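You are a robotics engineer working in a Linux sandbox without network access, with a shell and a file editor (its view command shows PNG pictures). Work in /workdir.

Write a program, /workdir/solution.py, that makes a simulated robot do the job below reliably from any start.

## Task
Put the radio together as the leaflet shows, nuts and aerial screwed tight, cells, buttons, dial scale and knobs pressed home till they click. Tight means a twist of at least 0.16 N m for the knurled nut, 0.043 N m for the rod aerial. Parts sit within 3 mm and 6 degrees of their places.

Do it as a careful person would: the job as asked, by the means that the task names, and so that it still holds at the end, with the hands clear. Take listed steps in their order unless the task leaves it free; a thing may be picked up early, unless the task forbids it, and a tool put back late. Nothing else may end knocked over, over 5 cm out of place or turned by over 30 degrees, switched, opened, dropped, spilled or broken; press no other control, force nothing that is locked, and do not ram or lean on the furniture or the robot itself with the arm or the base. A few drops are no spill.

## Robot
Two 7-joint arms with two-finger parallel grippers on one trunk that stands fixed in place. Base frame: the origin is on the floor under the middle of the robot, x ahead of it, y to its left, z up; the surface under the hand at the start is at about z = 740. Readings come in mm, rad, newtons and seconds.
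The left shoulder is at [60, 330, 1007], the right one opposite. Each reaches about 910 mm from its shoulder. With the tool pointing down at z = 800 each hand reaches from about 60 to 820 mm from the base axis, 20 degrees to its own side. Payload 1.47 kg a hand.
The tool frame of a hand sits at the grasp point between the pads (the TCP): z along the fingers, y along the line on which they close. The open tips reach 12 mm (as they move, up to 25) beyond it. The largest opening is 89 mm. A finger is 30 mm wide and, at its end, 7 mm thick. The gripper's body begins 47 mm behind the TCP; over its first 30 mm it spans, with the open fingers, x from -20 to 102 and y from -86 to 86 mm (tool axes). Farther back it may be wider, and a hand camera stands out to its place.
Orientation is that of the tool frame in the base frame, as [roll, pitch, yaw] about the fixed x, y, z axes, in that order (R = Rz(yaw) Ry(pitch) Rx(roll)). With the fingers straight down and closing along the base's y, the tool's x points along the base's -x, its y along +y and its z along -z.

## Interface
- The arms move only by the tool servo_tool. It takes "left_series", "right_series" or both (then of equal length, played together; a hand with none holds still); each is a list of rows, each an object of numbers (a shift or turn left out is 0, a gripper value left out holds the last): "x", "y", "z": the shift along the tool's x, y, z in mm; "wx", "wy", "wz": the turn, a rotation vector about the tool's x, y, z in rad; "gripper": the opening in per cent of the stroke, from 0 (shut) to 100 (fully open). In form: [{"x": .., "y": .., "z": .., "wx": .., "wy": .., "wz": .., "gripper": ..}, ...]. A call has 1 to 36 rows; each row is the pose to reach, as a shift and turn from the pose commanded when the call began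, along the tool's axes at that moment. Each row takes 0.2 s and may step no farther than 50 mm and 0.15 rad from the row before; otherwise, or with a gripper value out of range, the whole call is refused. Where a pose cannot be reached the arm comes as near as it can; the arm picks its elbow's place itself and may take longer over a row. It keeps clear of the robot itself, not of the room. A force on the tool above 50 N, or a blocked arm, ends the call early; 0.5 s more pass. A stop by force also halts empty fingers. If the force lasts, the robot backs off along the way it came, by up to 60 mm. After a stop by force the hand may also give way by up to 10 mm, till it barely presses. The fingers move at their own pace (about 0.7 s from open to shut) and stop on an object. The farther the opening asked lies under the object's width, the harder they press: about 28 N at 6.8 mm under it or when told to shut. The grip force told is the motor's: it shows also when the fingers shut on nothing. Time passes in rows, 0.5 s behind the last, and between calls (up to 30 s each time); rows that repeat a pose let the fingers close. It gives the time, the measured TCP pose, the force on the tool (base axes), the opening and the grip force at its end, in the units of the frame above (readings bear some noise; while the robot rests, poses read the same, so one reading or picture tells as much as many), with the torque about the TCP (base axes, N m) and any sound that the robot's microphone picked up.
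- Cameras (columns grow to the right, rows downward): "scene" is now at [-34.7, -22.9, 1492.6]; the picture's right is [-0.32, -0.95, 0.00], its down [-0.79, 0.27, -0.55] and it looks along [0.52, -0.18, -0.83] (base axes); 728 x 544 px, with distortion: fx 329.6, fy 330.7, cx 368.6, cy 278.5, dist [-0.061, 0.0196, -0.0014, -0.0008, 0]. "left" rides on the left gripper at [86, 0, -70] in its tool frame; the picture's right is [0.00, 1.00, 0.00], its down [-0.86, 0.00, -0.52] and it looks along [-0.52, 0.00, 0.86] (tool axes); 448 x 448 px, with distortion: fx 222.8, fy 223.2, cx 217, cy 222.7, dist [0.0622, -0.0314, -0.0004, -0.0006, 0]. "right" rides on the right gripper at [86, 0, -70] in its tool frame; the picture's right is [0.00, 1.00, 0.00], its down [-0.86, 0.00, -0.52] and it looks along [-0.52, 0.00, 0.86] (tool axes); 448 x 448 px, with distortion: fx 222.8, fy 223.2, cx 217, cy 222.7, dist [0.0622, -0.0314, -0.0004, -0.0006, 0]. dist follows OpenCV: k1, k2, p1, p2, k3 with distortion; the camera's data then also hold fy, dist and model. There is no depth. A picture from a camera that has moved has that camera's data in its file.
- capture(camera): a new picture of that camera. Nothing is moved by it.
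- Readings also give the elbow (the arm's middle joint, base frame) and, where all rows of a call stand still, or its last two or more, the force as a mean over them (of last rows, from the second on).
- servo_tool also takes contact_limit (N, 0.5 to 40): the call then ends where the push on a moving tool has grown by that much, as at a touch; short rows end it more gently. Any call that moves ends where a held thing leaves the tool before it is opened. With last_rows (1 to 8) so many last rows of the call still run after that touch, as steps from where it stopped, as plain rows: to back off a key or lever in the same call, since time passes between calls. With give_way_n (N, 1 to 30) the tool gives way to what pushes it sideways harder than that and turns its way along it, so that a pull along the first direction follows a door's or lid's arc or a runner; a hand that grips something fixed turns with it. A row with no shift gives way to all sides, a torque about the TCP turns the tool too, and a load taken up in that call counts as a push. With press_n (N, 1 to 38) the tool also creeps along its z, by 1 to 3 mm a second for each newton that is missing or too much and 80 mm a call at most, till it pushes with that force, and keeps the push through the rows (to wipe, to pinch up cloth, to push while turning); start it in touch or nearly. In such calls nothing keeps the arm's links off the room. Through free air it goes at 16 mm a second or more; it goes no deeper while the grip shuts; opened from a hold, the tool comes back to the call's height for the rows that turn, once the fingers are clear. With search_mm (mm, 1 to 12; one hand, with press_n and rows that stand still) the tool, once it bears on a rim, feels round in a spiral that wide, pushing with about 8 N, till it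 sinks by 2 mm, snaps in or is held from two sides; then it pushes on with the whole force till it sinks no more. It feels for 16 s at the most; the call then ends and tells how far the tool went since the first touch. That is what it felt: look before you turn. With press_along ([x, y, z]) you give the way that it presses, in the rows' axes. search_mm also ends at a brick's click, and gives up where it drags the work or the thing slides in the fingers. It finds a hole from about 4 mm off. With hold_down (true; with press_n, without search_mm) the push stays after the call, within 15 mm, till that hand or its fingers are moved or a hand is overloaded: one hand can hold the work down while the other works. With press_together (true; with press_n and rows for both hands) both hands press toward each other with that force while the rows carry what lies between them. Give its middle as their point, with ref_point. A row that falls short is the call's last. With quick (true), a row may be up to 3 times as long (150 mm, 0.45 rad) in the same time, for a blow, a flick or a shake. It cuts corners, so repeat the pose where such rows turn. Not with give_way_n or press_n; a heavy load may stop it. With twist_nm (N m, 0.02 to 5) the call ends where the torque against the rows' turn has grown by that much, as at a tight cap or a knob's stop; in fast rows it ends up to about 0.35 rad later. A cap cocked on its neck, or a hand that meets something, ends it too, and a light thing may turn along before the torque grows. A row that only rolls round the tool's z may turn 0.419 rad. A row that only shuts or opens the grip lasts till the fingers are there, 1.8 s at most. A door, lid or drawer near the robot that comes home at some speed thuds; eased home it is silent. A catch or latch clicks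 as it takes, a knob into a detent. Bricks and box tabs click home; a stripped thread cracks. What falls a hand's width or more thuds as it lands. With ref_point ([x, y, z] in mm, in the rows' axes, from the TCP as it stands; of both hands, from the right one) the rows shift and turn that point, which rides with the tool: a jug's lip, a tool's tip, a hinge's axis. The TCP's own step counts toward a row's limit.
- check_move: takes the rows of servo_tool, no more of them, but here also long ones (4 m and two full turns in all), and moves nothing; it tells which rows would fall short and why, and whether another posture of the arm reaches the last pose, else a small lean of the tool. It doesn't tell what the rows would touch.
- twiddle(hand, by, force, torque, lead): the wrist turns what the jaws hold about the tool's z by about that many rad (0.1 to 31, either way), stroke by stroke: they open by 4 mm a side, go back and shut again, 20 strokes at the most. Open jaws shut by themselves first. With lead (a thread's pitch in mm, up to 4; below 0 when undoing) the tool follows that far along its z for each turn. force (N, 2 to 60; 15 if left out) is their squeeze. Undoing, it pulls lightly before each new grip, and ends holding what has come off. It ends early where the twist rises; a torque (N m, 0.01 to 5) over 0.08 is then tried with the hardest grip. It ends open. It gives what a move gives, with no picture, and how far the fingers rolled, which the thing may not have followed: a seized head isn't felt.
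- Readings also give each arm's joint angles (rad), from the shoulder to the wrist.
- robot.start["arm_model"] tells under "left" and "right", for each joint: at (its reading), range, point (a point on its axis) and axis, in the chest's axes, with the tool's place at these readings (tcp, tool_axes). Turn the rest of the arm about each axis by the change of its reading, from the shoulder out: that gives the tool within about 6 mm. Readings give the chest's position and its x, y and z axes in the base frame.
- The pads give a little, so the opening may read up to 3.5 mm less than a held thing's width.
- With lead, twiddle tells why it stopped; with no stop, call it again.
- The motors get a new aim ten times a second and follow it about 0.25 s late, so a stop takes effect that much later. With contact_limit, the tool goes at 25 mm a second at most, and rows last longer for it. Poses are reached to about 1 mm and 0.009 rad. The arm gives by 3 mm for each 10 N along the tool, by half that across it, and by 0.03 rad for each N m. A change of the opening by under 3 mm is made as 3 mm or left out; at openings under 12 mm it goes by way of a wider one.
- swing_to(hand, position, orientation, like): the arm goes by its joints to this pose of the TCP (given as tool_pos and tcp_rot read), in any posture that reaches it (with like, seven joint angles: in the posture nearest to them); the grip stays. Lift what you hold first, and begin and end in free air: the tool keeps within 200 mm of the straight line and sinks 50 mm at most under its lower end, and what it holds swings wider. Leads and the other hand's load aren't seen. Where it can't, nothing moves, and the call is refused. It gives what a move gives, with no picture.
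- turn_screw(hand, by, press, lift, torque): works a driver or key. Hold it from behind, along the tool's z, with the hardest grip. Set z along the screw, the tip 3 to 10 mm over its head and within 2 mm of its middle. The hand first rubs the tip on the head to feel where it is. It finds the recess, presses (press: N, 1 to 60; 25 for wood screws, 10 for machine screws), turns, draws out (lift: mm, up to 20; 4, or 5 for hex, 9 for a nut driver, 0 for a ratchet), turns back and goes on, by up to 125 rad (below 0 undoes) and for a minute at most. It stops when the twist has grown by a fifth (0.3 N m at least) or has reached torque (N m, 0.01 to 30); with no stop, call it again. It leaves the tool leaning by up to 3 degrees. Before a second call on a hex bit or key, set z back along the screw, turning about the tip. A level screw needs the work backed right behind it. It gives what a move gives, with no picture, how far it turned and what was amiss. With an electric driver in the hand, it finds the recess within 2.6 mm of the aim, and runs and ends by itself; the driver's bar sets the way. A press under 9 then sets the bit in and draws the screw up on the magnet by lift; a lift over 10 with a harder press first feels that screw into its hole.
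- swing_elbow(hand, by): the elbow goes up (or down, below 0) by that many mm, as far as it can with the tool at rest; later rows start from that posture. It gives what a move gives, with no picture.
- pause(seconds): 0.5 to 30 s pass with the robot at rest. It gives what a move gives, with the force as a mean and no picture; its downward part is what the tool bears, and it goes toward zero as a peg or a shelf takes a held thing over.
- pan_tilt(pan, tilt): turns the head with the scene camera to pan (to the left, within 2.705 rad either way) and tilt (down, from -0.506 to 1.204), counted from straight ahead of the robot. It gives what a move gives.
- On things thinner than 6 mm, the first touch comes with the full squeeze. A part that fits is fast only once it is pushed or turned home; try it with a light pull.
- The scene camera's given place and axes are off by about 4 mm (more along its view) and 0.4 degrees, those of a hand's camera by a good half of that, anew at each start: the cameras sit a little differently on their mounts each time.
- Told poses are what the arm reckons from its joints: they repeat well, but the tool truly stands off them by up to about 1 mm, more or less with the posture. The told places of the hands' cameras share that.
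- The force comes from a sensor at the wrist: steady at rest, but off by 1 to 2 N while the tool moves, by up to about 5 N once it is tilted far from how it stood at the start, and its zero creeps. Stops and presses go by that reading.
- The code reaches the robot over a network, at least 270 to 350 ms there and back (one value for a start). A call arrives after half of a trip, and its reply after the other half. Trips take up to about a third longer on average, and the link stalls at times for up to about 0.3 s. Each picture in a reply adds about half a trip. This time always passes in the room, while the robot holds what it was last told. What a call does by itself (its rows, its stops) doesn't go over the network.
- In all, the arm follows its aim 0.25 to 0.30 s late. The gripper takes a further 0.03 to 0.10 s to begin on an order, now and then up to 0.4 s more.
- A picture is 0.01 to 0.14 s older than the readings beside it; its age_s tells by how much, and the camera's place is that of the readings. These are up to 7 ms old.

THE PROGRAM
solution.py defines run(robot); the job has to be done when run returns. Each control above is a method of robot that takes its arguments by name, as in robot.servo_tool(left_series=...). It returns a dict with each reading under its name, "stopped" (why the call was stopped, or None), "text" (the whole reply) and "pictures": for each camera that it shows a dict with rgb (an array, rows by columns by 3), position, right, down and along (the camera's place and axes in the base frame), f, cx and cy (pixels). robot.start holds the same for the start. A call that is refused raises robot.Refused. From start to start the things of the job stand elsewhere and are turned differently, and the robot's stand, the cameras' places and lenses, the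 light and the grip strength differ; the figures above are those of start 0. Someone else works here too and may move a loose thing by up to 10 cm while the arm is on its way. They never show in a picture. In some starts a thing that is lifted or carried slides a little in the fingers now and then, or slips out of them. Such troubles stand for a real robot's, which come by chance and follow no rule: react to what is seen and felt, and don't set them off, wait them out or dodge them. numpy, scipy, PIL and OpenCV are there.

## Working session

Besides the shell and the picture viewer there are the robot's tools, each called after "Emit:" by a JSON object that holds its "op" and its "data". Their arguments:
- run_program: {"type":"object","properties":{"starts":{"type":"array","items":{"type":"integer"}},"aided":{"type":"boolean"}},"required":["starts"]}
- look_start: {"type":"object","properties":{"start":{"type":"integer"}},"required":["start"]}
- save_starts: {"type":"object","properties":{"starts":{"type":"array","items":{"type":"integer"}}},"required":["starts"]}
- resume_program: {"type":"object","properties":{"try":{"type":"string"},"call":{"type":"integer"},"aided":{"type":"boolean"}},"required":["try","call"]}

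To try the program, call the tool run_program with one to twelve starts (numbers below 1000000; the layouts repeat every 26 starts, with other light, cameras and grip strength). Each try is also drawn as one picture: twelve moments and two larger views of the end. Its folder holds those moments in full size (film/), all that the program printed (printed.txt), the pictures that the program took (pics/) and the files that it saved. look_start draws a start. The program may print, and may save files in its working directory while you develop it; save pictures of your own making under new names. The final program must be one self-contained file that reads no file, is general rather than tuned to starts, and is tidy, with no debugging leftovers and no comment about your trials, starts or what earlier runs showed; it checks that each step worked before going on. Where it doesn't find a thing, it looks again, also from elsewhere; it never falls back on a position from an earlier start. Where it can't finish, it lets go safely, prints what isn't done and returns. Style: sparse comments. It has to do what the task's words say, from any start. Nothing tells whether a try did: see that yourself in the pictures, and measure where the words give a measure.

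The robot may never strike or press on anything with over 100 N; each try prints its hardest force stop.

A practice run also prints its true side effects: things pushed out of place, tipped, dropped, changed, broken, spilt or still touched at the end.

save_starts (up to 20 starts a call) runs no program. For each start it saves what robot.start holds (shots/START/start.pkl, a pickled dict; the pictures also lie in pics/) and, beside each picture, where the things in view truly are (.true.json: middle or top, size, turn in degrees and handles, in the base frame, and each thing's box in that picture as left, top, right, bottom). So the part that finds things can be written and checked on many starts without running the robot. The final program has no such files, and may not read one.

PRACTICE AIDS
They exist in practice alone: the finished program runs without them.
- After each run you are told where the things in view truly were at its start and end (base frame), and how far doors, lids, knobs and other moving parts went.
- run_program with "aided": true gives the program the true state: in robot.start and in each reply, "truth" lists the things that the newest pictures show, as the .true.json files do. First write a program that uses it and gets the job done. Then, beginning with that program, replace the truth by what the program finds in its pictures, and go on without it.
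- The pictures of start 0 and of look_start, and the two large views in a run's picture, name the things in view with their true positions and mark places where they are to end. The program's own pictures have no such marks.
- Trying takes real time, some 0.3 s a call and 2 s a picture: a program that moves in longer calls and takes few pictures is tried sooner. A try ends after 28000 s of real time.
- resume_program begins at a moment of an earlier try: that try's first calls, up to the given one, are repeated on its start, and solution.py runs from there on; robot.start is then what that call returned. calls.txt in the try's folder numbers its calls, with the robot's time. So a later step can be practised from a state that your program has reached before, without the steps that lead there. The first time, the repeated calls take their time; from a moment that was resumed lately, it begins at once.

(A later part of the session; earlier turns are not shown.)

Emit:
{"op": "run_program", "data": {"starts": [87,88,90,94,100,101,102,104,115]}}

```text
start 87: the program ran to its end; ended at 1485 s after 645 calls; force stops 0; side effects: none; picture: runs/046_start87/film.png
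truly, at the start (base frame, mm): radio chassis middle [439.0, -344.0, 796.0], turned -112.0 degrees; transformer middle [584.0, 50.0, 759.0], turned 137.0 degrees; square speaker middle [689.0, 198.0, 750.0], turned -172.0 degrees; amplifier board middle [654.0, -13.0, 783.0], turned -90.0 degrees; tuner board middle [655.0, -89.0, 778.0], turned -90.0 degrees; ferrite rod middle [518.0, 98.0, 754.0], turned -98.0 degrees; radio cabinet middle [606.0, -546.0, 784.0], turned -82.0 degrees; control panel middle [428.0, -600.0, 750.0], turned 89.0 degrees; carrying handle middle [625.0, -221.0, 758.0], turned 8.0 degrees; radio cell middle [638.0, 171.0, 753.0], turned -50.0 degrees; radio cell middle [705.0, -77.0, 753.0], turned -104.0 degrees; radio cell middle [409.0, -48.0, 753.0], turned 147.0 degrees; knurled nut middle [770.0, 66.0, 746.0], turned -42.0 degrees; knurled nut middle [469.0, -9.0, 754.0], turned -98.0 degrees; red band button middle [551.0, -98.0, 754.0], turned 164.0 degrees; yellow band button middle [700.0, -173.0, 746.0], turned 129.0 degrees
truly, at the end (base frame, mm): radio chassis middle [437.0, -346.0, 796.0], turned -113.0 degrees; radio cabinet middle [437.0, -346.0, 790.0], turned -113.0 degrees; control panel middle [437.0, -346.0, 839.0], turned -113.0 degrees; carrying handle middle [437.0, -346.0, 856.0], turned 67.0 degrees; knurled nut middle [408.0, -415.0, 848.0], turned 47.0 degrees; knurled nut middle [466.0, -277.0, 848.0], turned -140.0 degrees; red band button middle [484.0, -307.0, 845.0], turned -145.0 degrees; yellow band button middle [474.0, -331.0, 845.0], turned -54.0 degrees; blue band button middle [464.0, -355.0, 845.0], turned -40.0 degrees; volume knob middle [434.0, -280.0, 847.0], turned -85.0 degrees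; tuning knob middle [387.0, -390.0, 847.0], turned -172.0 degrees; dial scale middle [411.0, -335.0, 850.0], turned -113.0 degrees; rod aerial middle [446.0, -398.0, 895.0], turned -131.0 degrees; battery carton middle [455.0, 518.0, 748.0], turned -95.0 degrees; brown return box right front ear middle [438.0, 615.0, 741.0], turned to -0.0 degrees (shut 90.0, open 0.0); earphone case middle [580.0, 513.0, 750.0], turned -90.0 degrees
truly, parts that move: brown return box right front ear turns from 90 (shut) to 0 (open) degrees: -0 at the start, -0 to -0 on the way, -0 at the end
20 done;  ; real 2623 cpu 68 MB 451 calls 645 in calls 2465

start 88: the program ran to its end; ended at 1380 s after 615 calls; force stops 0; side effects: none; picture: runs/046_start88/film.png
truly, at the start (base frame, mm): radio chassis middle [540.0, -282.0, 796.0], turned -93.0 degrees; transformer middle [407.0, -76.0, 751.0], turned -83.0 degrees; square speaker middle [283.0, 143.0, 750.0], turned -137.0 degrees; amplifier board middle [654.0, -13.0, 783.0], turned -90.0 degrees; tuner board middle [655.0, -89.0, 778.0], turned -90.0 degrees; ferrite rod middle [413.0, -187.0, 746.0], turned -26.0 degrees; radio cabinet middle [667.0, -554.0, 784.0], turned 42.0 degrees; control panel middle [315.0, -374.0, 750.0], turned 56.0 degrees; carrying handle middle [653.0, -296.0, 758.0], turned -79.0 degrees; radio cell middle [549.0, -141.0, 761.0], turned -100.0 degrees; radio cell middle [702.0, 73.0, 758.0], turned -157.0 degrees; radio cell middle [774.0, 119.0, 753.0], turned 166.0 degrees; knurled nut middle [696.0, -120.0, 748.0], turned 146.0 degrees; knurled nut middle [439.0, -280.0, 746.0], turned 19.0 degrees; red band button middle [501.0, 65.0, 754.0], turned -40.0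 degrees; yellow band button middle [560.0, 215.0, 746.0], turned -11.0 degrees
truly, at the end (base frame, mm): radio chassis middle [539.0, -283.0, 796.0], turned -92.0 degrees; radio cabinet middle [539.0, -283.0, 790.0], turned -92.0 degrees; control panel middle [539.0, -283.0, 839.0], turned -92.0 degrees; carrying handle middle [539.0, -284.0, 856.0], turned 88.0 degrees; knurled nut middle [559.0, -183.0, 750.0], turned 99.0 degrees; knurled nut middle [541.0, -208.0, 848.0], turned -125.0 degrees; red band button middle [500.0, 65.0, 754.0], turned -41.0 degrees; yellow band button middle [560.0, 215.0, 746.0], turned -11.0 degrees; blue band button middle [433.0, -100.0, 748.0], turned 93.0 degrees; volume knob middle [365.0, -35.0, 748.0], turned -21.0 degrees; tuning knob middle [678.0, 181.0, 748.0], turned 3.0 degrees; dial scale middle [533.0, -41.0, 758.0], turned -90.0 degrees; rod aerial middle [657.0, -149.0, 802.0], turned -90.0 degrees; battery carton middle [455.0, 518.0, 748.0], turned -95.0 degrees; brown return box right front ear middle [438.0, 615.0, 741.0], turned to -0.0 degrees (shut 90.0, open 0.0); earphone case middle [580.0, 513.0, 750.0], turned -90.0 degrees
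truly, parts that move: brown return box right front ear turns from 90 (shut) to 0 (open) degrees: -0 at the start, -0 to -0 on the way, -0 at the end
12 done; transformer: the transformer has slipped out of the right hand / panel: the panel has slipped out of the right hand / nut: the right hand cannot reach [ 707. -117.  818.] / nut: the nut has slipped out of the right hand / Not done: nut, red button, yellow button, blue button, dial scale, vol ; real 1939 cpu 227 MB 451 calls 615 in calls 1630

start 90: the program ran to its end; ended at 1698 s after 743 calls; force stops 0; side effects: none; picture: runs/046_start90/film.png
truly, at the start (base frame, mm): radio chassis middle [538.0, -358.0, 796.0], turned -94.0 degrees; transformer middle [530.0, 180.0, 751.0], turned -72.0 degrees; square speaker middle [833.0, 34.0, 750.0], turned -111.0 degrees; amplifier board middle [695.0, -58.0, 783.0], turned -89.0 degrees; tuner board middle [697.0, -134.0, 778.0], turned -89.0 degrees; ferrite rod middle [384.0, -300.0, 746.0], turned -124.0 degrees; radio cabinet middle [782.0, -609.0, 784.0], turned 173.0 degrees; control panel middle [492.0, -625.0, 750.0], turned 119.0 degrees; carrying handle middle [661.0, -424.0, 758.0], turned -92.0 degrees; radio cell middle [604.0, 68.0, 761.0], turned 52.0 degrees; radio cell middle [358.0, -153.0, 753.0], turned -3.0 degrees; radio cell middle [714.0, -347.0, 753.0], turned 69.0 degrees; knurled nut middle [444.0, -409.0, 746.0], turned 39.0 degrees; knurled nut middle [661.0, 126.0, 746.0], turned 28.0 degrees; red band button middle [348.0, -75.0, 746.0], turned -124.0 degrees; yellow band button middle [367.0, -195.0, 746.0], turned 52.0 degrees
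truly, at the end (base frame, mm): radio chassis middle [537.0, -357.0, 796.0], turned -96.0 degrees; radio cabinet middle [537.0, -357.0, 790.0], turned -96.0 degrees; control panel middle [538.0, -357.0, 839.0], turned -96.0 degrees; carrying handle middle [538.0, -357.0, 856.0], turned 84.0 degrees; knurled nut middle [545.0, -282.0, 848.0], turned 178.0 degrees; knurled nut middle [529.0, -431.0, 848.0], turned -46.0 degrees; red band button middle [572.0, -306.0, 845.0], turned -168.0 degrees; yellow band button middle [569.0, -332.0, 845.0], turned 27.0 degrees; volume knob middle [516.0, -294.0, 847.0], turned -116.0 degrees; tuning knob middle [503.0, -413.0, 847.0], turned 37.0 degrees; dial scale middle [510.0, -354.0, 850.0], turned -96.0 degrees; rod aerial middle [562.0, -403.0, 895.0], turned -93.0 degrees; battery carton middle [505.0, 468.0, 748.0], turned -95.0 degrees; brown return box right front ear middle [488.0, 565.0, 741.0], turned to -0.0 degrees (shut 90.0, open 0.0); brown return box inner wall middle [440.0, 678.0, 741.0], turned to 0.0 degrees (shut 90.0, open 0.0); brown return box wall top middle [465.0, 678.0, 741.0], turned to -0.0 degrees (shut 90.0, open 0.0)
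truly, parts that move: brown return box right front ear turns from 90 (shut) to 0 (open) degrees: -0 at the start, -0 to -0 on the way, -0 at the end; brown return box inner wall turns from 90 (shut) to 0 (open) degrees: 0 at the start, 0 to 0 on the way, 0 at the end; brown return box wall top turns from 90 (shut) to 0 (open) degrees: -0 at the start, -0 to -0 on the way, -0 at the end
20 done; amplifier: the amplifier has slipped out of the right hand ; real 2885 cpu 78 MB 451 calls 743 in calls 2720

start 94: the program ran to its end; ended at 1658 s after 716 calls; force stops 0; side effects: none; picture: runs/046_start94/film.png
truly, at the start (base frame, mm): radio chassis middle [485.0, -373.0, 796.0], turned -1.0 degrees; transformer middle [451.0, -66.0, 751.0], turned 127.0 degrees; square speaker middle [445.0, -246.0, 750.0], turned 153.0 degrees; amplifier board middle [704.0, -63.0, 783.0], turned -90.0 degrees; tuner board middle [705.0, -139.0, 778.0], turned -90.0 degrees; ferrite rod middle [542.0, 109.0, 747.0], turned 175.0 degrees; radio cabinet middle [823.0, -581.0, 784.0], turned 3.0 degrees; control panel middle [620.0, -563.0, 750.0], turned -97.0 degrees; carrying handle middle [704.0, -330.0, 758.0], turned 40.0 degrees; radio cell middle [601.0, -203.0, 761.0], turned 40.0 degrees; radio cell middle [596.0, 165.0, 753.0], turned 136.0 degrees; radio cell middle [731.0, 66.0, 761.0], turned -167.0 degrees; knurled nut middle [739.0, -442.0, 746.0], turned -136.0 degrees; knurled nut middle [318.0, -90.0, 746.0], turned 33.0 degrees; red band button middle [655.0, 103.0, 746.0], turned 14.0 degrees; yellow band button middle [768.0, -12.0, 746.0], turned -67.0 degrees
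truly, at the end (base frame, mm): radio chassis middle [480.0, -374.0, 796.0], turned -2.0 degrees; radio cabinet middle [480.0, -373.0, 790.0], turned -2.0 degrees; control panel middle [480.0, -374.0, 839.0], turned -2.0 degrees; carrying handle middle [479.0, -373.0, 856.0], turned -2.0 degrees; knurled nut middle [405.0, -370.0, 848.0], turned -144.0 degrees; knurled nut middle [555.0, -377.0, 848.0], turned -28.0 degrees; red band button middle [427.0, -342.0, 845.0], turned 35.0 degrees; yellow band button middle [453.0, -343.0, 845.0], turned -149.0 degrees; blue band button middle [479.0, -345.0, 845.0], turned 121.0 degrees; volume knob middle [418.0, -399.0, 847.0], turned 6.0 degrees; tuning knob middle [538.0, -404.0, 847.0], turned 59.0 degrees; dial scale middle [478.0, -402.0, 850.0], turned -3.0 degrees; rod aerial middle [525.0, -346.0, 895.0], turned -94.0 degrees; battery carton middle [505.0, 468.0, 748.0], turned -95.0 degrees; brown return box right front ear middle [488.0, 565.0, 741.0], turned to -0.0 degrees (shut 90.0, open 0.0); brown return box inner wall middle [440.0, 678.0, 741.0], turned to 0.0 degrees (shut 90.0, open 0.0)
truly, parts that move: brown return box right front ear turns from 90 (shut) to 0 (open) degrees: -0 at the start, -0 to -0 on the way, -0 at the end; brown return box inner wall turns from 90 (shut) to 0 (open) degrees: 0 at the start, 0 to 0 on the way, 0 at the end
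20 done;  ; real 2815 cpu 76 MB 451 calls 716 in calls 2647

start 100: the program ran to its end; ended at 1701 s after 756 calls; force stops 0; side effects: none; picture: runs/046_start100/film.png
truly, at the start (base frame, mm): radio chassis middle [561.0, -285.0, 796.0], turned -92.0 degrees; transformer middle [478.0, -128.0, 759.0], turned 164.0 degrees; square speaker middle [841.0, 80.0, 750.0], turned 65.0 degrees; amplifier board middle [654.0, -13.0, 783.0], turned -90.0 degrees; tuner board middle [655.0, -89.0, 778.0], turned -90.0 degrees; ferrite rod middle [713.0, 198.0, 746.0], turned -7.0 degrees; radio cabinet middle [721.0, -552.0, 784.0], turned 158.0 degrees; control panel middle [436.0, -506.0, 750.0], turned 79.0 degrees; carrying handle middle [720.0, -139.0, 758.0], turned 90.0 degrees; radio cell middle [670.0, -323.0, 753.0], turned 99.0 degrees; radio cell middle [298.0, -264.0, 753.0], turned 92.0 degrees; radio cell middle [312.0, 1.0, 753.0], turned -175.0 degrees; knurled nut middle [729.0, 88.0, 746.0], turned 8.0 degrees; knurled nut middle [435.0, -252.0, 746.0], turned -51.0 degrees; red band button middle [478.0, -267.0, 746.0], turned -14.0 degrees; yellow band button middle [479.0, -221.0, 746.0], turned 32.0 degrees
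truly, at the end (base frame, mm): radio chassis middle [554.0, -296.0, 796.0], turned -96.0 degrees; radio cabinet middle [554.0, -296.0, 790.0], turned -96.0 degrees; control panel middle [553.0, -296.0, 839.0], turned -96.0 degrees; carrying handle middle [554.0, -296.0, 856.0], turned 84.0 degrees; knurled nut middle [546.0, -370.0, 848.0], turned -97.0 degrees; knurled nut middle [562.0, -221.0, 848.0], turned -95.0 degrees; red band button middle [588.0, -245.0, 845.0], turned 165.0 degrees; volume knob middle [532.0, -233.0, 847.0], turned 88.0 degrees; tuning knob middle [519.0, -353.0, 847.0], turned 137.0 degrees; dial scale middle [525.0, -293.0, 850.0], turned -96.0 degrees; rod aerial middle [577.0, -343.0, 895.0], turned -115.0 degrees; battery carton middle [455.0, 518.0, 748.0], turned -95.0 degrees; brown return box right front ear middle [438.0, 615.0, 741.0], turned to -0.0 degrees (shut 90.0, open 0.0); earphone case middle [580.0, 513.0, 750.0], turned -90.0 degrees; brown return box right side middle [528.0, 615.0, 741.0], turned to 0.0 degrees (shut 90.0, open 0.0); brown return box inner wall middle [390.0, 728.0, 741.0], turned to 0.0 degrees (shut 90.0, open 0.0)
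truly, parts that move: brown return box right front ear turns from 90 (shut) to 0 (open) degrees: -0 at the start, -0 to -0 on the way, -0 at the end; brown return box right side turns from 90 (shut) to 0 (open) degrees: 0 at the start, 0 to 0 on the way, 0 at the end; brown return box inner wall turns from 90 (shut) to 0 (open) degrees: 0 at the start, 0 to 0 on the way, 0 at the end
20 done; speaker: the left hand met something on its way / speaker: the left hand met something on its way / cell: the fingers found 0.0 mm, not the cell / cell: the right hand met something over the cell / cell: the right hand met something over the cell ; real 2864 cpu 88 MB 451 calls 756 in calls 2689

start 101: the program ran to its end; ended at 1721 s after 745 calls; force stops 0; side effects: none; picture: runs/046_start101/film.png
truly, at the start (base frame, mm): radio chassis middle [548.0, -311.0, 796.0], turned -89.0 degrees; transformer middle [411.0, -165.0, 751.0], turned -37.0 degrees; square speaker middle [496.0, -35.0, 757.0], turned 53.0 degrees; amplifier board middle [704.0, -13.0, 783.0], turned -90.0 degrees; tuner board middle [705.0, -89.0, 778.0], turned -90.0 degrees; ferrite rod middle [701.0, 181.0, 746.0], turned -49.0 degrees; radio cabinet middle [654.0, -517.0, 784.0], turned 109.0 degrees; control panel middle [402.0, -504.0, 750.0], turned 26.0 degrees; carrying handle middle [669.0, -304.0, 758.0], turned -107.0 degrees; radio cell middle [642.0, -129.0, 761.0], turned 10.0 degrees; radio cell middle [351.0, -65.0, 753.0], turned 16.0 degrees; radio cell middle [850.0, 65.0, 753.0], turned -99.0 degrees; knurled nut middle [747.0, -365.0, 746.0], turned 67.0 degrees; knurled nut middle [610.0, 34.0, 754.0], turned 160.0 degrees; red band button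 middle [595.0, -192.0, 746.0], turned 121.0 degrees; yellow band button middle [441.0, 123.0, 746.0], turned 2.0 degrees
truly, at the end (base frame, mm): radio chassis middle [548.0, -308.0, 796.0], turned -89.0 degrees; ferrite rod middle [573.0, -307.0, 797.0], turned 91.0 degrees; radio cabinet middle [547.0, -308.0, 790.0], turned -89.0 degrees; control panel middle [547.0, -308.0, 839.0], turned -89.0 degrees; carrying handle middle [548.0, -308.0, 856.0], turned -89.0 degrees; knurled nut middle [546.0, -233.0, 848.0], turned 96.0 degrees; knurled nut middle [549.0, -383.0, 848.0], turned 121.0 degrees; red band button middle [575.0, -254.0, 845.0], turned 29.0 degrees; yellow band button middle [576.0, -280.0, 845.0], turned -55.0 degrees; volume knob middle [518.0, -249.0, 847.0], turned -163.0 degrees; tuning knob middle [521.0, -369.0, 847.0], turned 153.0 degrees; dial scale middle [519.0, -309.0, 850.0], turned -89.0 degrees; rod aerial middle [577.0, -352.0, 895.0], turned -86.0 degrees; battery carton middle [505.0, 518.0, 748.0], turned -95.0 degrees; brown return box right front ear middle [488.0, 615.0, 741.0], turned to -0.0 degrees (shut 90.0, open 0.0)
truly, parts that move: brown return box right front ear turns from 90 (shut) to 0 (open) degrees: -0 at the start, -0 to -0 on the way, -0 at the end
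20 done; red button: the right hand met something over the red button ; real 2858 cpu 91 MB 451 calls 745 in calls 2672

start 102: the program ran to its end; ended at 1564 s after 723 calls; force stops 0; side effects: none; picture: runs/046_start102/film.png
truly, at the start (base frame, mm): radio chassis middle [447.0, -328.0, 796.0], turned -10.0 degrees; transformer middle [660.0, 136.0, 751.0], turned 37.0 degrees; square speaker middle [575.0, -169.0, 758.0], turned 109.0 degrees; amplifier board middle [654.0, -63.0, 783.0], turned -90.0 degrees; tuner board middle [655.0, -139.0, 778.0], turned -90.0 degrees; ferrite rod middle [360.0, -222.0, 746.0], turned 20.0 degrees; radio cabinet middle [639.0, -585.0, 784.0], turned -85.0 degrees; control panel middle [468.0, -589.0, 750.0], turned -123.0 degrees; carrying handle middle [656.0, -373.0, 758.0], turned 85.0 degrees; radio cell middle [589.0, 66.0, 761.0], turned 32.0 degrees; radio cell middle [374.0, -52.0, 753.0], turned -20.0 degrees; radio cell middle [755.0, -29.0, 753.0], turned -111.0 degrees; knurled nut middle [596.0, -421.0, 746.0], turned 8.0 degrees; knurled nut middle [361.0, -416.0, 746.0], turned 1.0 degrees; red band button middle [835.0, -128.0, 746.0], turned 97.0 degrees; yellow band button middle [384.0, 144.0, 746.0], turned -116.0 degrees
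truly, at the end (base frame, mm): radio chassis middle [447.0, -327.0, 796.0], turned -10.0 degrees; square speaker middle [405.0, -345.0, 780.0], turned -100.0 degrees; amplifier board middle [483.0, -341.0, 786.0], turned -10.0 degrees; tuner board middle [480.0, -366.0, 781.0], turned -10.0 degrees; ferrite rod middle [451.0, -302.0, 797.0], turned -10.0 degrees; radio cabinet middle [447.0, -327.0, 790.0], turned -10.0 degrees; control panel middle [447.0, -327.0, 839.0], turned -10.0 degrees; carrying handle middle [447.0, -327.0, 856.0], turned -10.0 degrees; radio cell middle [451.0, -302.0, 764.0], turned -10.0 degrees; radio cell middle [399.0, -293.0, 764.0], turned -10.0 degrees; radio cell middle [503.0, -311.0, 764.0], turned -10.0 degrees; knurled nut middle [520.0, -340.0, 848.0], turned -19.0 degrees; knurled nut middle [373.0, -314.0, 848.0], turned 63.0 degrees; red band button middle [399.0, -289.0, 845.0], turned -2.0 degrees; yellow band button middle [425.0, -293.0, 845.0], turned -95.0 degrees; blue band button middle [450.0, -298.0, 845.0], turned 103.0 degrees
20 done; transformer: the fingers found 0.0 mm, not the transformer ; real 2878 cpu 89 MB 450 calls 723 in calls 2691

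start 104: the program ran to its end; ended at 1687 s after 755 calls; force stops 0; side effects: none; picture: runs/046_start104/film.png
truly, at the start (base frame, mm): radio chassis middle [556.0, -286.0, 796.0], turned -90.0 degrees; transformer middle [701.0, 112.0, 755.0], turned -24.0 degrees; square speaker middle [278.0, -59.0, 750.0], turned -140.0 degrees; amplifier board middle [654.0, -13.0, 783.0], turned -90.0 degrees; tuner board middle [655.0, -89.0, 778.0], turned -90.0 degrees; ferrite rod middle [534.0, 65.0, 754.0], turned -90.0 degrees; radio cabinet middle [683.0, -544.0, 784.0], turned -123.0 degrees; control panel middle [489.0, -553.0, 750.0], turned 86.0 degrees; carrying handle middle [645.0, -295.0, 758.0], turned -90.0 degrees; radio cell middle [759.0, 71.0, 753.0], turned 39.0 degrees; radio cell middle [374.0, 96.0, 753.0], turned 59.0 degrees; radio cell middle [620.0, 113.0, 761.0], turned -40.0 degrees; knurled nut middle [711.0, -270.0, 746.0], turned 161.0 degrees; knurled nut middle [405.0, -104.0, 746.0], turned 156.0 degrees; red band button middle [602.0, -67.0, 754.0], turned -171.0 degrees; yellow band button middle [708.0, -129.0, 746.0], turned -19.0 degrees
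truly, at the end (base frame, mm): radio chassis middle [554.0, -287.0, 796.0], turned -90.0 degrees; radio cabinet middle [554.0, -287.0, 790.0], turned -90.0 degrees; control panel middle [555.0, -287.0, 839.0], turned -90.0 degrees; carrying handle middle [555.0, -287.0, 856.0], turned -90.0 degrees; radio cell middle [579.0, -287.0, 764.0], turned -89.0 degrees; knurled nut middle [554.0, -212.0, 848.0], turned 143.0 degrees; knurled nut middle [555.0, -362.0, 848.0], turned 105.0 degrees; red band button middle [583.0, -233.0, 845.0], turned 130.0 degrees; yellow band button middle [584.0, -259.0, 845.0], turned -2.0 degrees; volume knob middle [526.0, -227.0, 847.0], turned -163.0 degrees; tuning knob middle [527.0, -347.0, 847.0], turned 73.0 degrees; dial scale middle [527.0, -287.0, 850.0], turned -90.0 degrees; rod aerial middle [584.0, -331.0, 895.0], turned -106.0 degrees; battery carton middle [455.0, 518.0, 748.0], turned -95.0 degrees; brown return box right front ear middle [438.0, 615.0, 741.0], turned to -0.0 degrees (shut 90.0, open 0.0); earphone case middle [580.0, 513.0, 750.0], turned -90.0 degrees
truly, parts that move: brown return box right front ear turns from 90 (shut) to 0 (open) degrees: -0 at the start, -0 to -0 on the way, -0 at the end
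20 done; cell: the fingers found 0.0 mm, not the cell / tuning knob: the tuning knob has slipped out of the right hand / tuning knob: the tuning knob has slipped out of the right hand ; real 2877 cpu 87 MB 451 calls 755 in calls 2706

start 115: the program ran to its end; ended at 1593 s after 685 calls; force stops 0; side effects: none; picture: runs/046_start115/film.png
truly, at the start (base frame, mm): radio chassis middle [608.0, -351.0, 796.0], turned 66.0 degrees; transformer middle [339.0, 0.0, 751.0], turned -53.0 degrees; square speaker middle [691.0, 173.0, 750.0], turned -99.0 degrees; amplifier board middle [699.0, -20.0, 783.0], turned -90.0 degrees; tuner board middle [700.0, -96.0, 778.0], turned -90.0 degrees; ferrite rod middle [338.0, 130.0, 746.0], turned -44.0 degrees; radio cabinet middle [753.0, -603.0, 784.0], turned 124.0 degrees; control panel middle [561.0, -611.0, 750.0], turned 58.0 degrees; carrying handle middle [395.0, -331.0, 758.0], turned -45.0 degrees; radio cell middle [524.0, -49.0, 761.0], turned 20.0 degrees; radio cell middle [639.0, -145.0, 761.0], turned -73.0 degrees; radio cell middle [412.0, -86.0, 753.0], turned 107.0 degrees; knurled nut middle [770.0, 29.0, 746.0], turned -67.0 degrees; knurled nut middle [555.0, -220.0, 746.0], turned -145.0 degrees; red band button middle [498.0, -235.0, 746.0], turned -10.0 degrees; yellow band button middle [784.0, -151.0, 746.0], turned -49.0 degrees
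truly, at the end (base frame, mm): radio chassis middle [601.0, -348.0, 796.0], turned 64.0 degrees; radio cabinet middle [601.0, -348.0, 790.0], turned 64.0 degrees; control panel middle [601.0, -348.0, 839.0], turned 64.0 degrees; carrying handle middle [601.0, -348.0, 856.0], turned 64.0 degrees; knurled nut middle [634.0, -281.0, 848.0], turned -143.0 degrees; knurled nut middle [568.0, -416.0, 848.0], turned 175.0 degrees; red band button middle [551.0, -384.0, 845.0], turned -42.0 degrees; yellow band button middle [563.0, -360.0, 845.0], turned 71.0 degrees; blue band button middle [574.0, -337.0, 845.0], turned -132.0 degrees; volume knob middle [600.0, -414.0, 847.0], turned 60.0 degrees; tuning knob middle [652.0, -306.0, 847.0], turned -129.0 degrees; dial scale middle [626.0, -360.0, 850.0], turned 64.0 degrees; rod aerial middle [594.0, -295.0, 895.0], turned 123.0 degrees; battery carton middle [505.0, 518.0, 748.0], turned -95.0 degrees; brown return box right front ear middle [488.0, 615.0, 741.0], turned to -0.0 degrees (shut 90.0, open 0.0)
truly, parts that move: brown return box right front ear turns from 90 (shut) to 0 (open) degrees: -0 at the start, -0 to -0 on the way, -0 at the end
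20 done;  ; real 2727 cpu 74 MB 451 calls 685 in calls 2563
```

```bash
cd /workdir && ls && cat show.sh && wc src/*.py && ./show.sh 046_start88 "=== 12" | head -150
```

```text
an.py
ba.py
build.py
cam.py
cs.py
ct.py
devlog.py
dl.py
dv.py
dz.py
e1.py
e2.py
e3.py
e4.py
e5.py
e6.py
e7.py
e8.py
e9.py
ed.py
f1.py
f2.py
f3.py
fr.py
g1.py
g2.py
g3.py
g4.py
g5.py
g6.py
g7.py
g8.py
ins.py
lf.py
loc.py
low.py
lq.py
mf.py
mkdrop.py
mont.py
ortho.py
ov.py
pics
q.py
q2.py
rp.py
runs
shots
show.sh
slips.py
solution.py
sq.sh
src
start0
t1.py
t10.py
t2.py
t3.py
t4.py
t5.py
t6.py
t7.py
t8.py
t9.py
tab.py
tb.py
tmp
xlib.py
#!/bin/bash
# show.sh run [from] [to]: compact view of dev.txt (ALL=1 shows plain moves too)
f=$(ls -d runs/$1* | head -1)/dev.txt
awk -v a="$2" -v b="$3" 'on&&b!=""&&index($0,b){print;exit} a==""||index($0,a){on=1} on' $f | grep -v '^STEP' | if [ -n "$CAP" ]; then cat; else grep -v '\] capture'; fi |
 sed -e "s/hardest press of base, trunk or arm so far: [0-9]* N//; s/stops so far: [0-9]*//; s/ | *$/ /; s/contact_limit/cl/; s/[{}',]//g; s/  */ /g; s/stopped in row \([0-9]*\) ([a-z]* hand): the force on the tool changed by as much as was asked.*got/TOUCH \1/; s/; the commanded pose is now//; s/\[ /[/g; s/ \]/]/g" |
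 if [ -n "$ALL" ]; then cat; else grep -v '^ \[[0-9]*\] .* w [-0-9.]* $'; fi | cut -c1-${W:-220}
    77    278   1953 src/10_base.py
    17    225   1511 src/15_colour.py
   109    748   5871 src/20_shape.py
   143   1388   9204 src/30_parts.py
   122    771   6263 src/40_arm.py
   420   3065  24063 src/50_vision.py
   171   1176   9491 src/60_world.py
   268   1655  14031 src/70_hand.py
   133   1418   9213 src/80_steps.py
   680   4505  38327 src/90_job.py
  2140  15229 119927 total
=== 12 nut at call 477
nut: the right hand cannot reach [707. -117. 818.]
 locate nut True 0.63 [697.44 -122.15 747.86] moved [0.78 -2.22 -2.14] tilt 14.2 
 fetch nut 
 locate nut True 0.83 [696.4 -120.64 748.08] moved [-1.03 1.51 0.22] tilt 17.1 
 [497] 1053.4 swing r [627.5 -114.7 933.3] F [-0.3 1.4 2.5] w 0.0 heard: thud | stopped (right hand): the held thing left the tool the measured one
nut: the nut has slipped out of the right hand
 locate nut False
 locate nut True 0.45 [559.7 -183.6 750.35] moved [-64.55 -68.28 -7.65] tilt 162.2 
 locate nut True 0.55 [559.72 -183.61 750.31] moved [-64.53 -68.3 -7.69] tilt 162.2 BARE
 fetch nut 
 locate nut True 0.67 [559.4 -183.79 749.91] moved [-0.32 -0.18 -0.4] tilt 161.1 
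 fetch nut 
 fetch nut ANYHOW
nut: no hand can get at the nut
 locate nut False
 locate nut True 0.56 [558.13 -182.84 749.5] moved [-1.28 0.95 -0.5] tilt 161.9 
 fetch nut 
 locate nut True 0.55 [559.88 -183.85 746.55] moved [1.75 -1.01 -2.95] tilt 180.0 
 locate nut True 0.67 [559.47 -184. 750.18] moved [1.34 -1.16 0.68] tilt 162.2 BARE
 fetch nut 
 fetch nut ANYHOW
nut: no hand can get at the nut
 fetch nut 
 locate nut True 0.68 [559.5 -183.69 749.89] moved [0.26 -0.6 2.45] tilt 161.5 
 fetch nut 
 fetch nut ANYHOW
nut: no hand can get at the nut
 locate nut False
 locate nut True 0.57 [557.19 -183.06 749.49] moved [-2.31 0.63 -0.51] tilt 162.0 
 fetch nut 
 locate nut True 0.66 [559.55 -183.88 749.9] moved [2.36 -0.82 0.41] tilt 161.1 
 fetch nut 
 fetch nut ANYHOW
nut: no hand can get at the nut
 locate nut False
 locate nut True 0.57 [557.54 -183.08 749.44] moved [-2.01 0.8 -0.56] tilt 162.4 
 fetch nut 
 locate nut True 0.62 [559.34 -183.72 750.12] moved [1.8 -0.64 0.68] tilt 162.6 
 fetch nut 
 fetch nut ANYHOW
nut: no hand can get at the nut
 locate nut False
 locate nut True 0.57 [558.04 -182.76 749.54] moved [-1.3 0.96 -0.46] tilt 161.6 
 fetch nut 
 locate nut True 0.68 [559.54 -183.94 749.58] moved [1.5 -1.18 0.03] tilt 161.4 
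 fetch nut 
 fetch nut ANYHOW
nut: no hand can get at the nut
 fetch nut 
 locate nut True 0.67 [559.43 -184.07 749.47] moved [0.24 -0.57 2.29] tilt 162.1 
 fetch nut 
 fetch nut ANYHOW
nut: no hand can get at the nut
 locate nut False
 locate nut True 0.56 [557.66 -182.86 749.36] moved [-1.77 1.21 -0.64] tilt 162.8 
 fetch nut 
 locate nut True 0.62 [559.5 -183.89 749.51] moved [1.84 -1.03 0.15] tilt 162.4 
 fetch nut 
 fetch nut ANYHOW
nut: no hand can get at the nut
 locate nut False
 locate nut True 0.55 [557.5 -183.06 749.42] moved [-2.01 0.83 -0.58] tilt 162.5 
 fetch nut 
 locate nut True 0.54 [560.07 -183.73 746.55] moved [2.58 -0.67 -2.87] tilt 180.0 
 locate nut True 0.67 [559.69 -183.91 749.64] moved [2.19 -0.85 0.22] tilt 161.7 BARE
 fetch nut 
 fetch nut ANYHOW
nut: no hand can get at the nut
 locate nut False
 locate nut True 0.56 [558.28 -183.07 749.5] moved [-1.41 0.84 -0.5] tilt 161.8 
 fetch nut 
 locate nut True 0.66 [559.67 -183.85 749.91] moved [1.4 -0.78 0.41] tilt 161.4 
 fetch nut 
 fetch nut ANYHOW
nut: no hand can get at the nut
the nut could not be fitted
Not done: nut red button yellow button blue button dial scale volume knob tuning knob aerial
```

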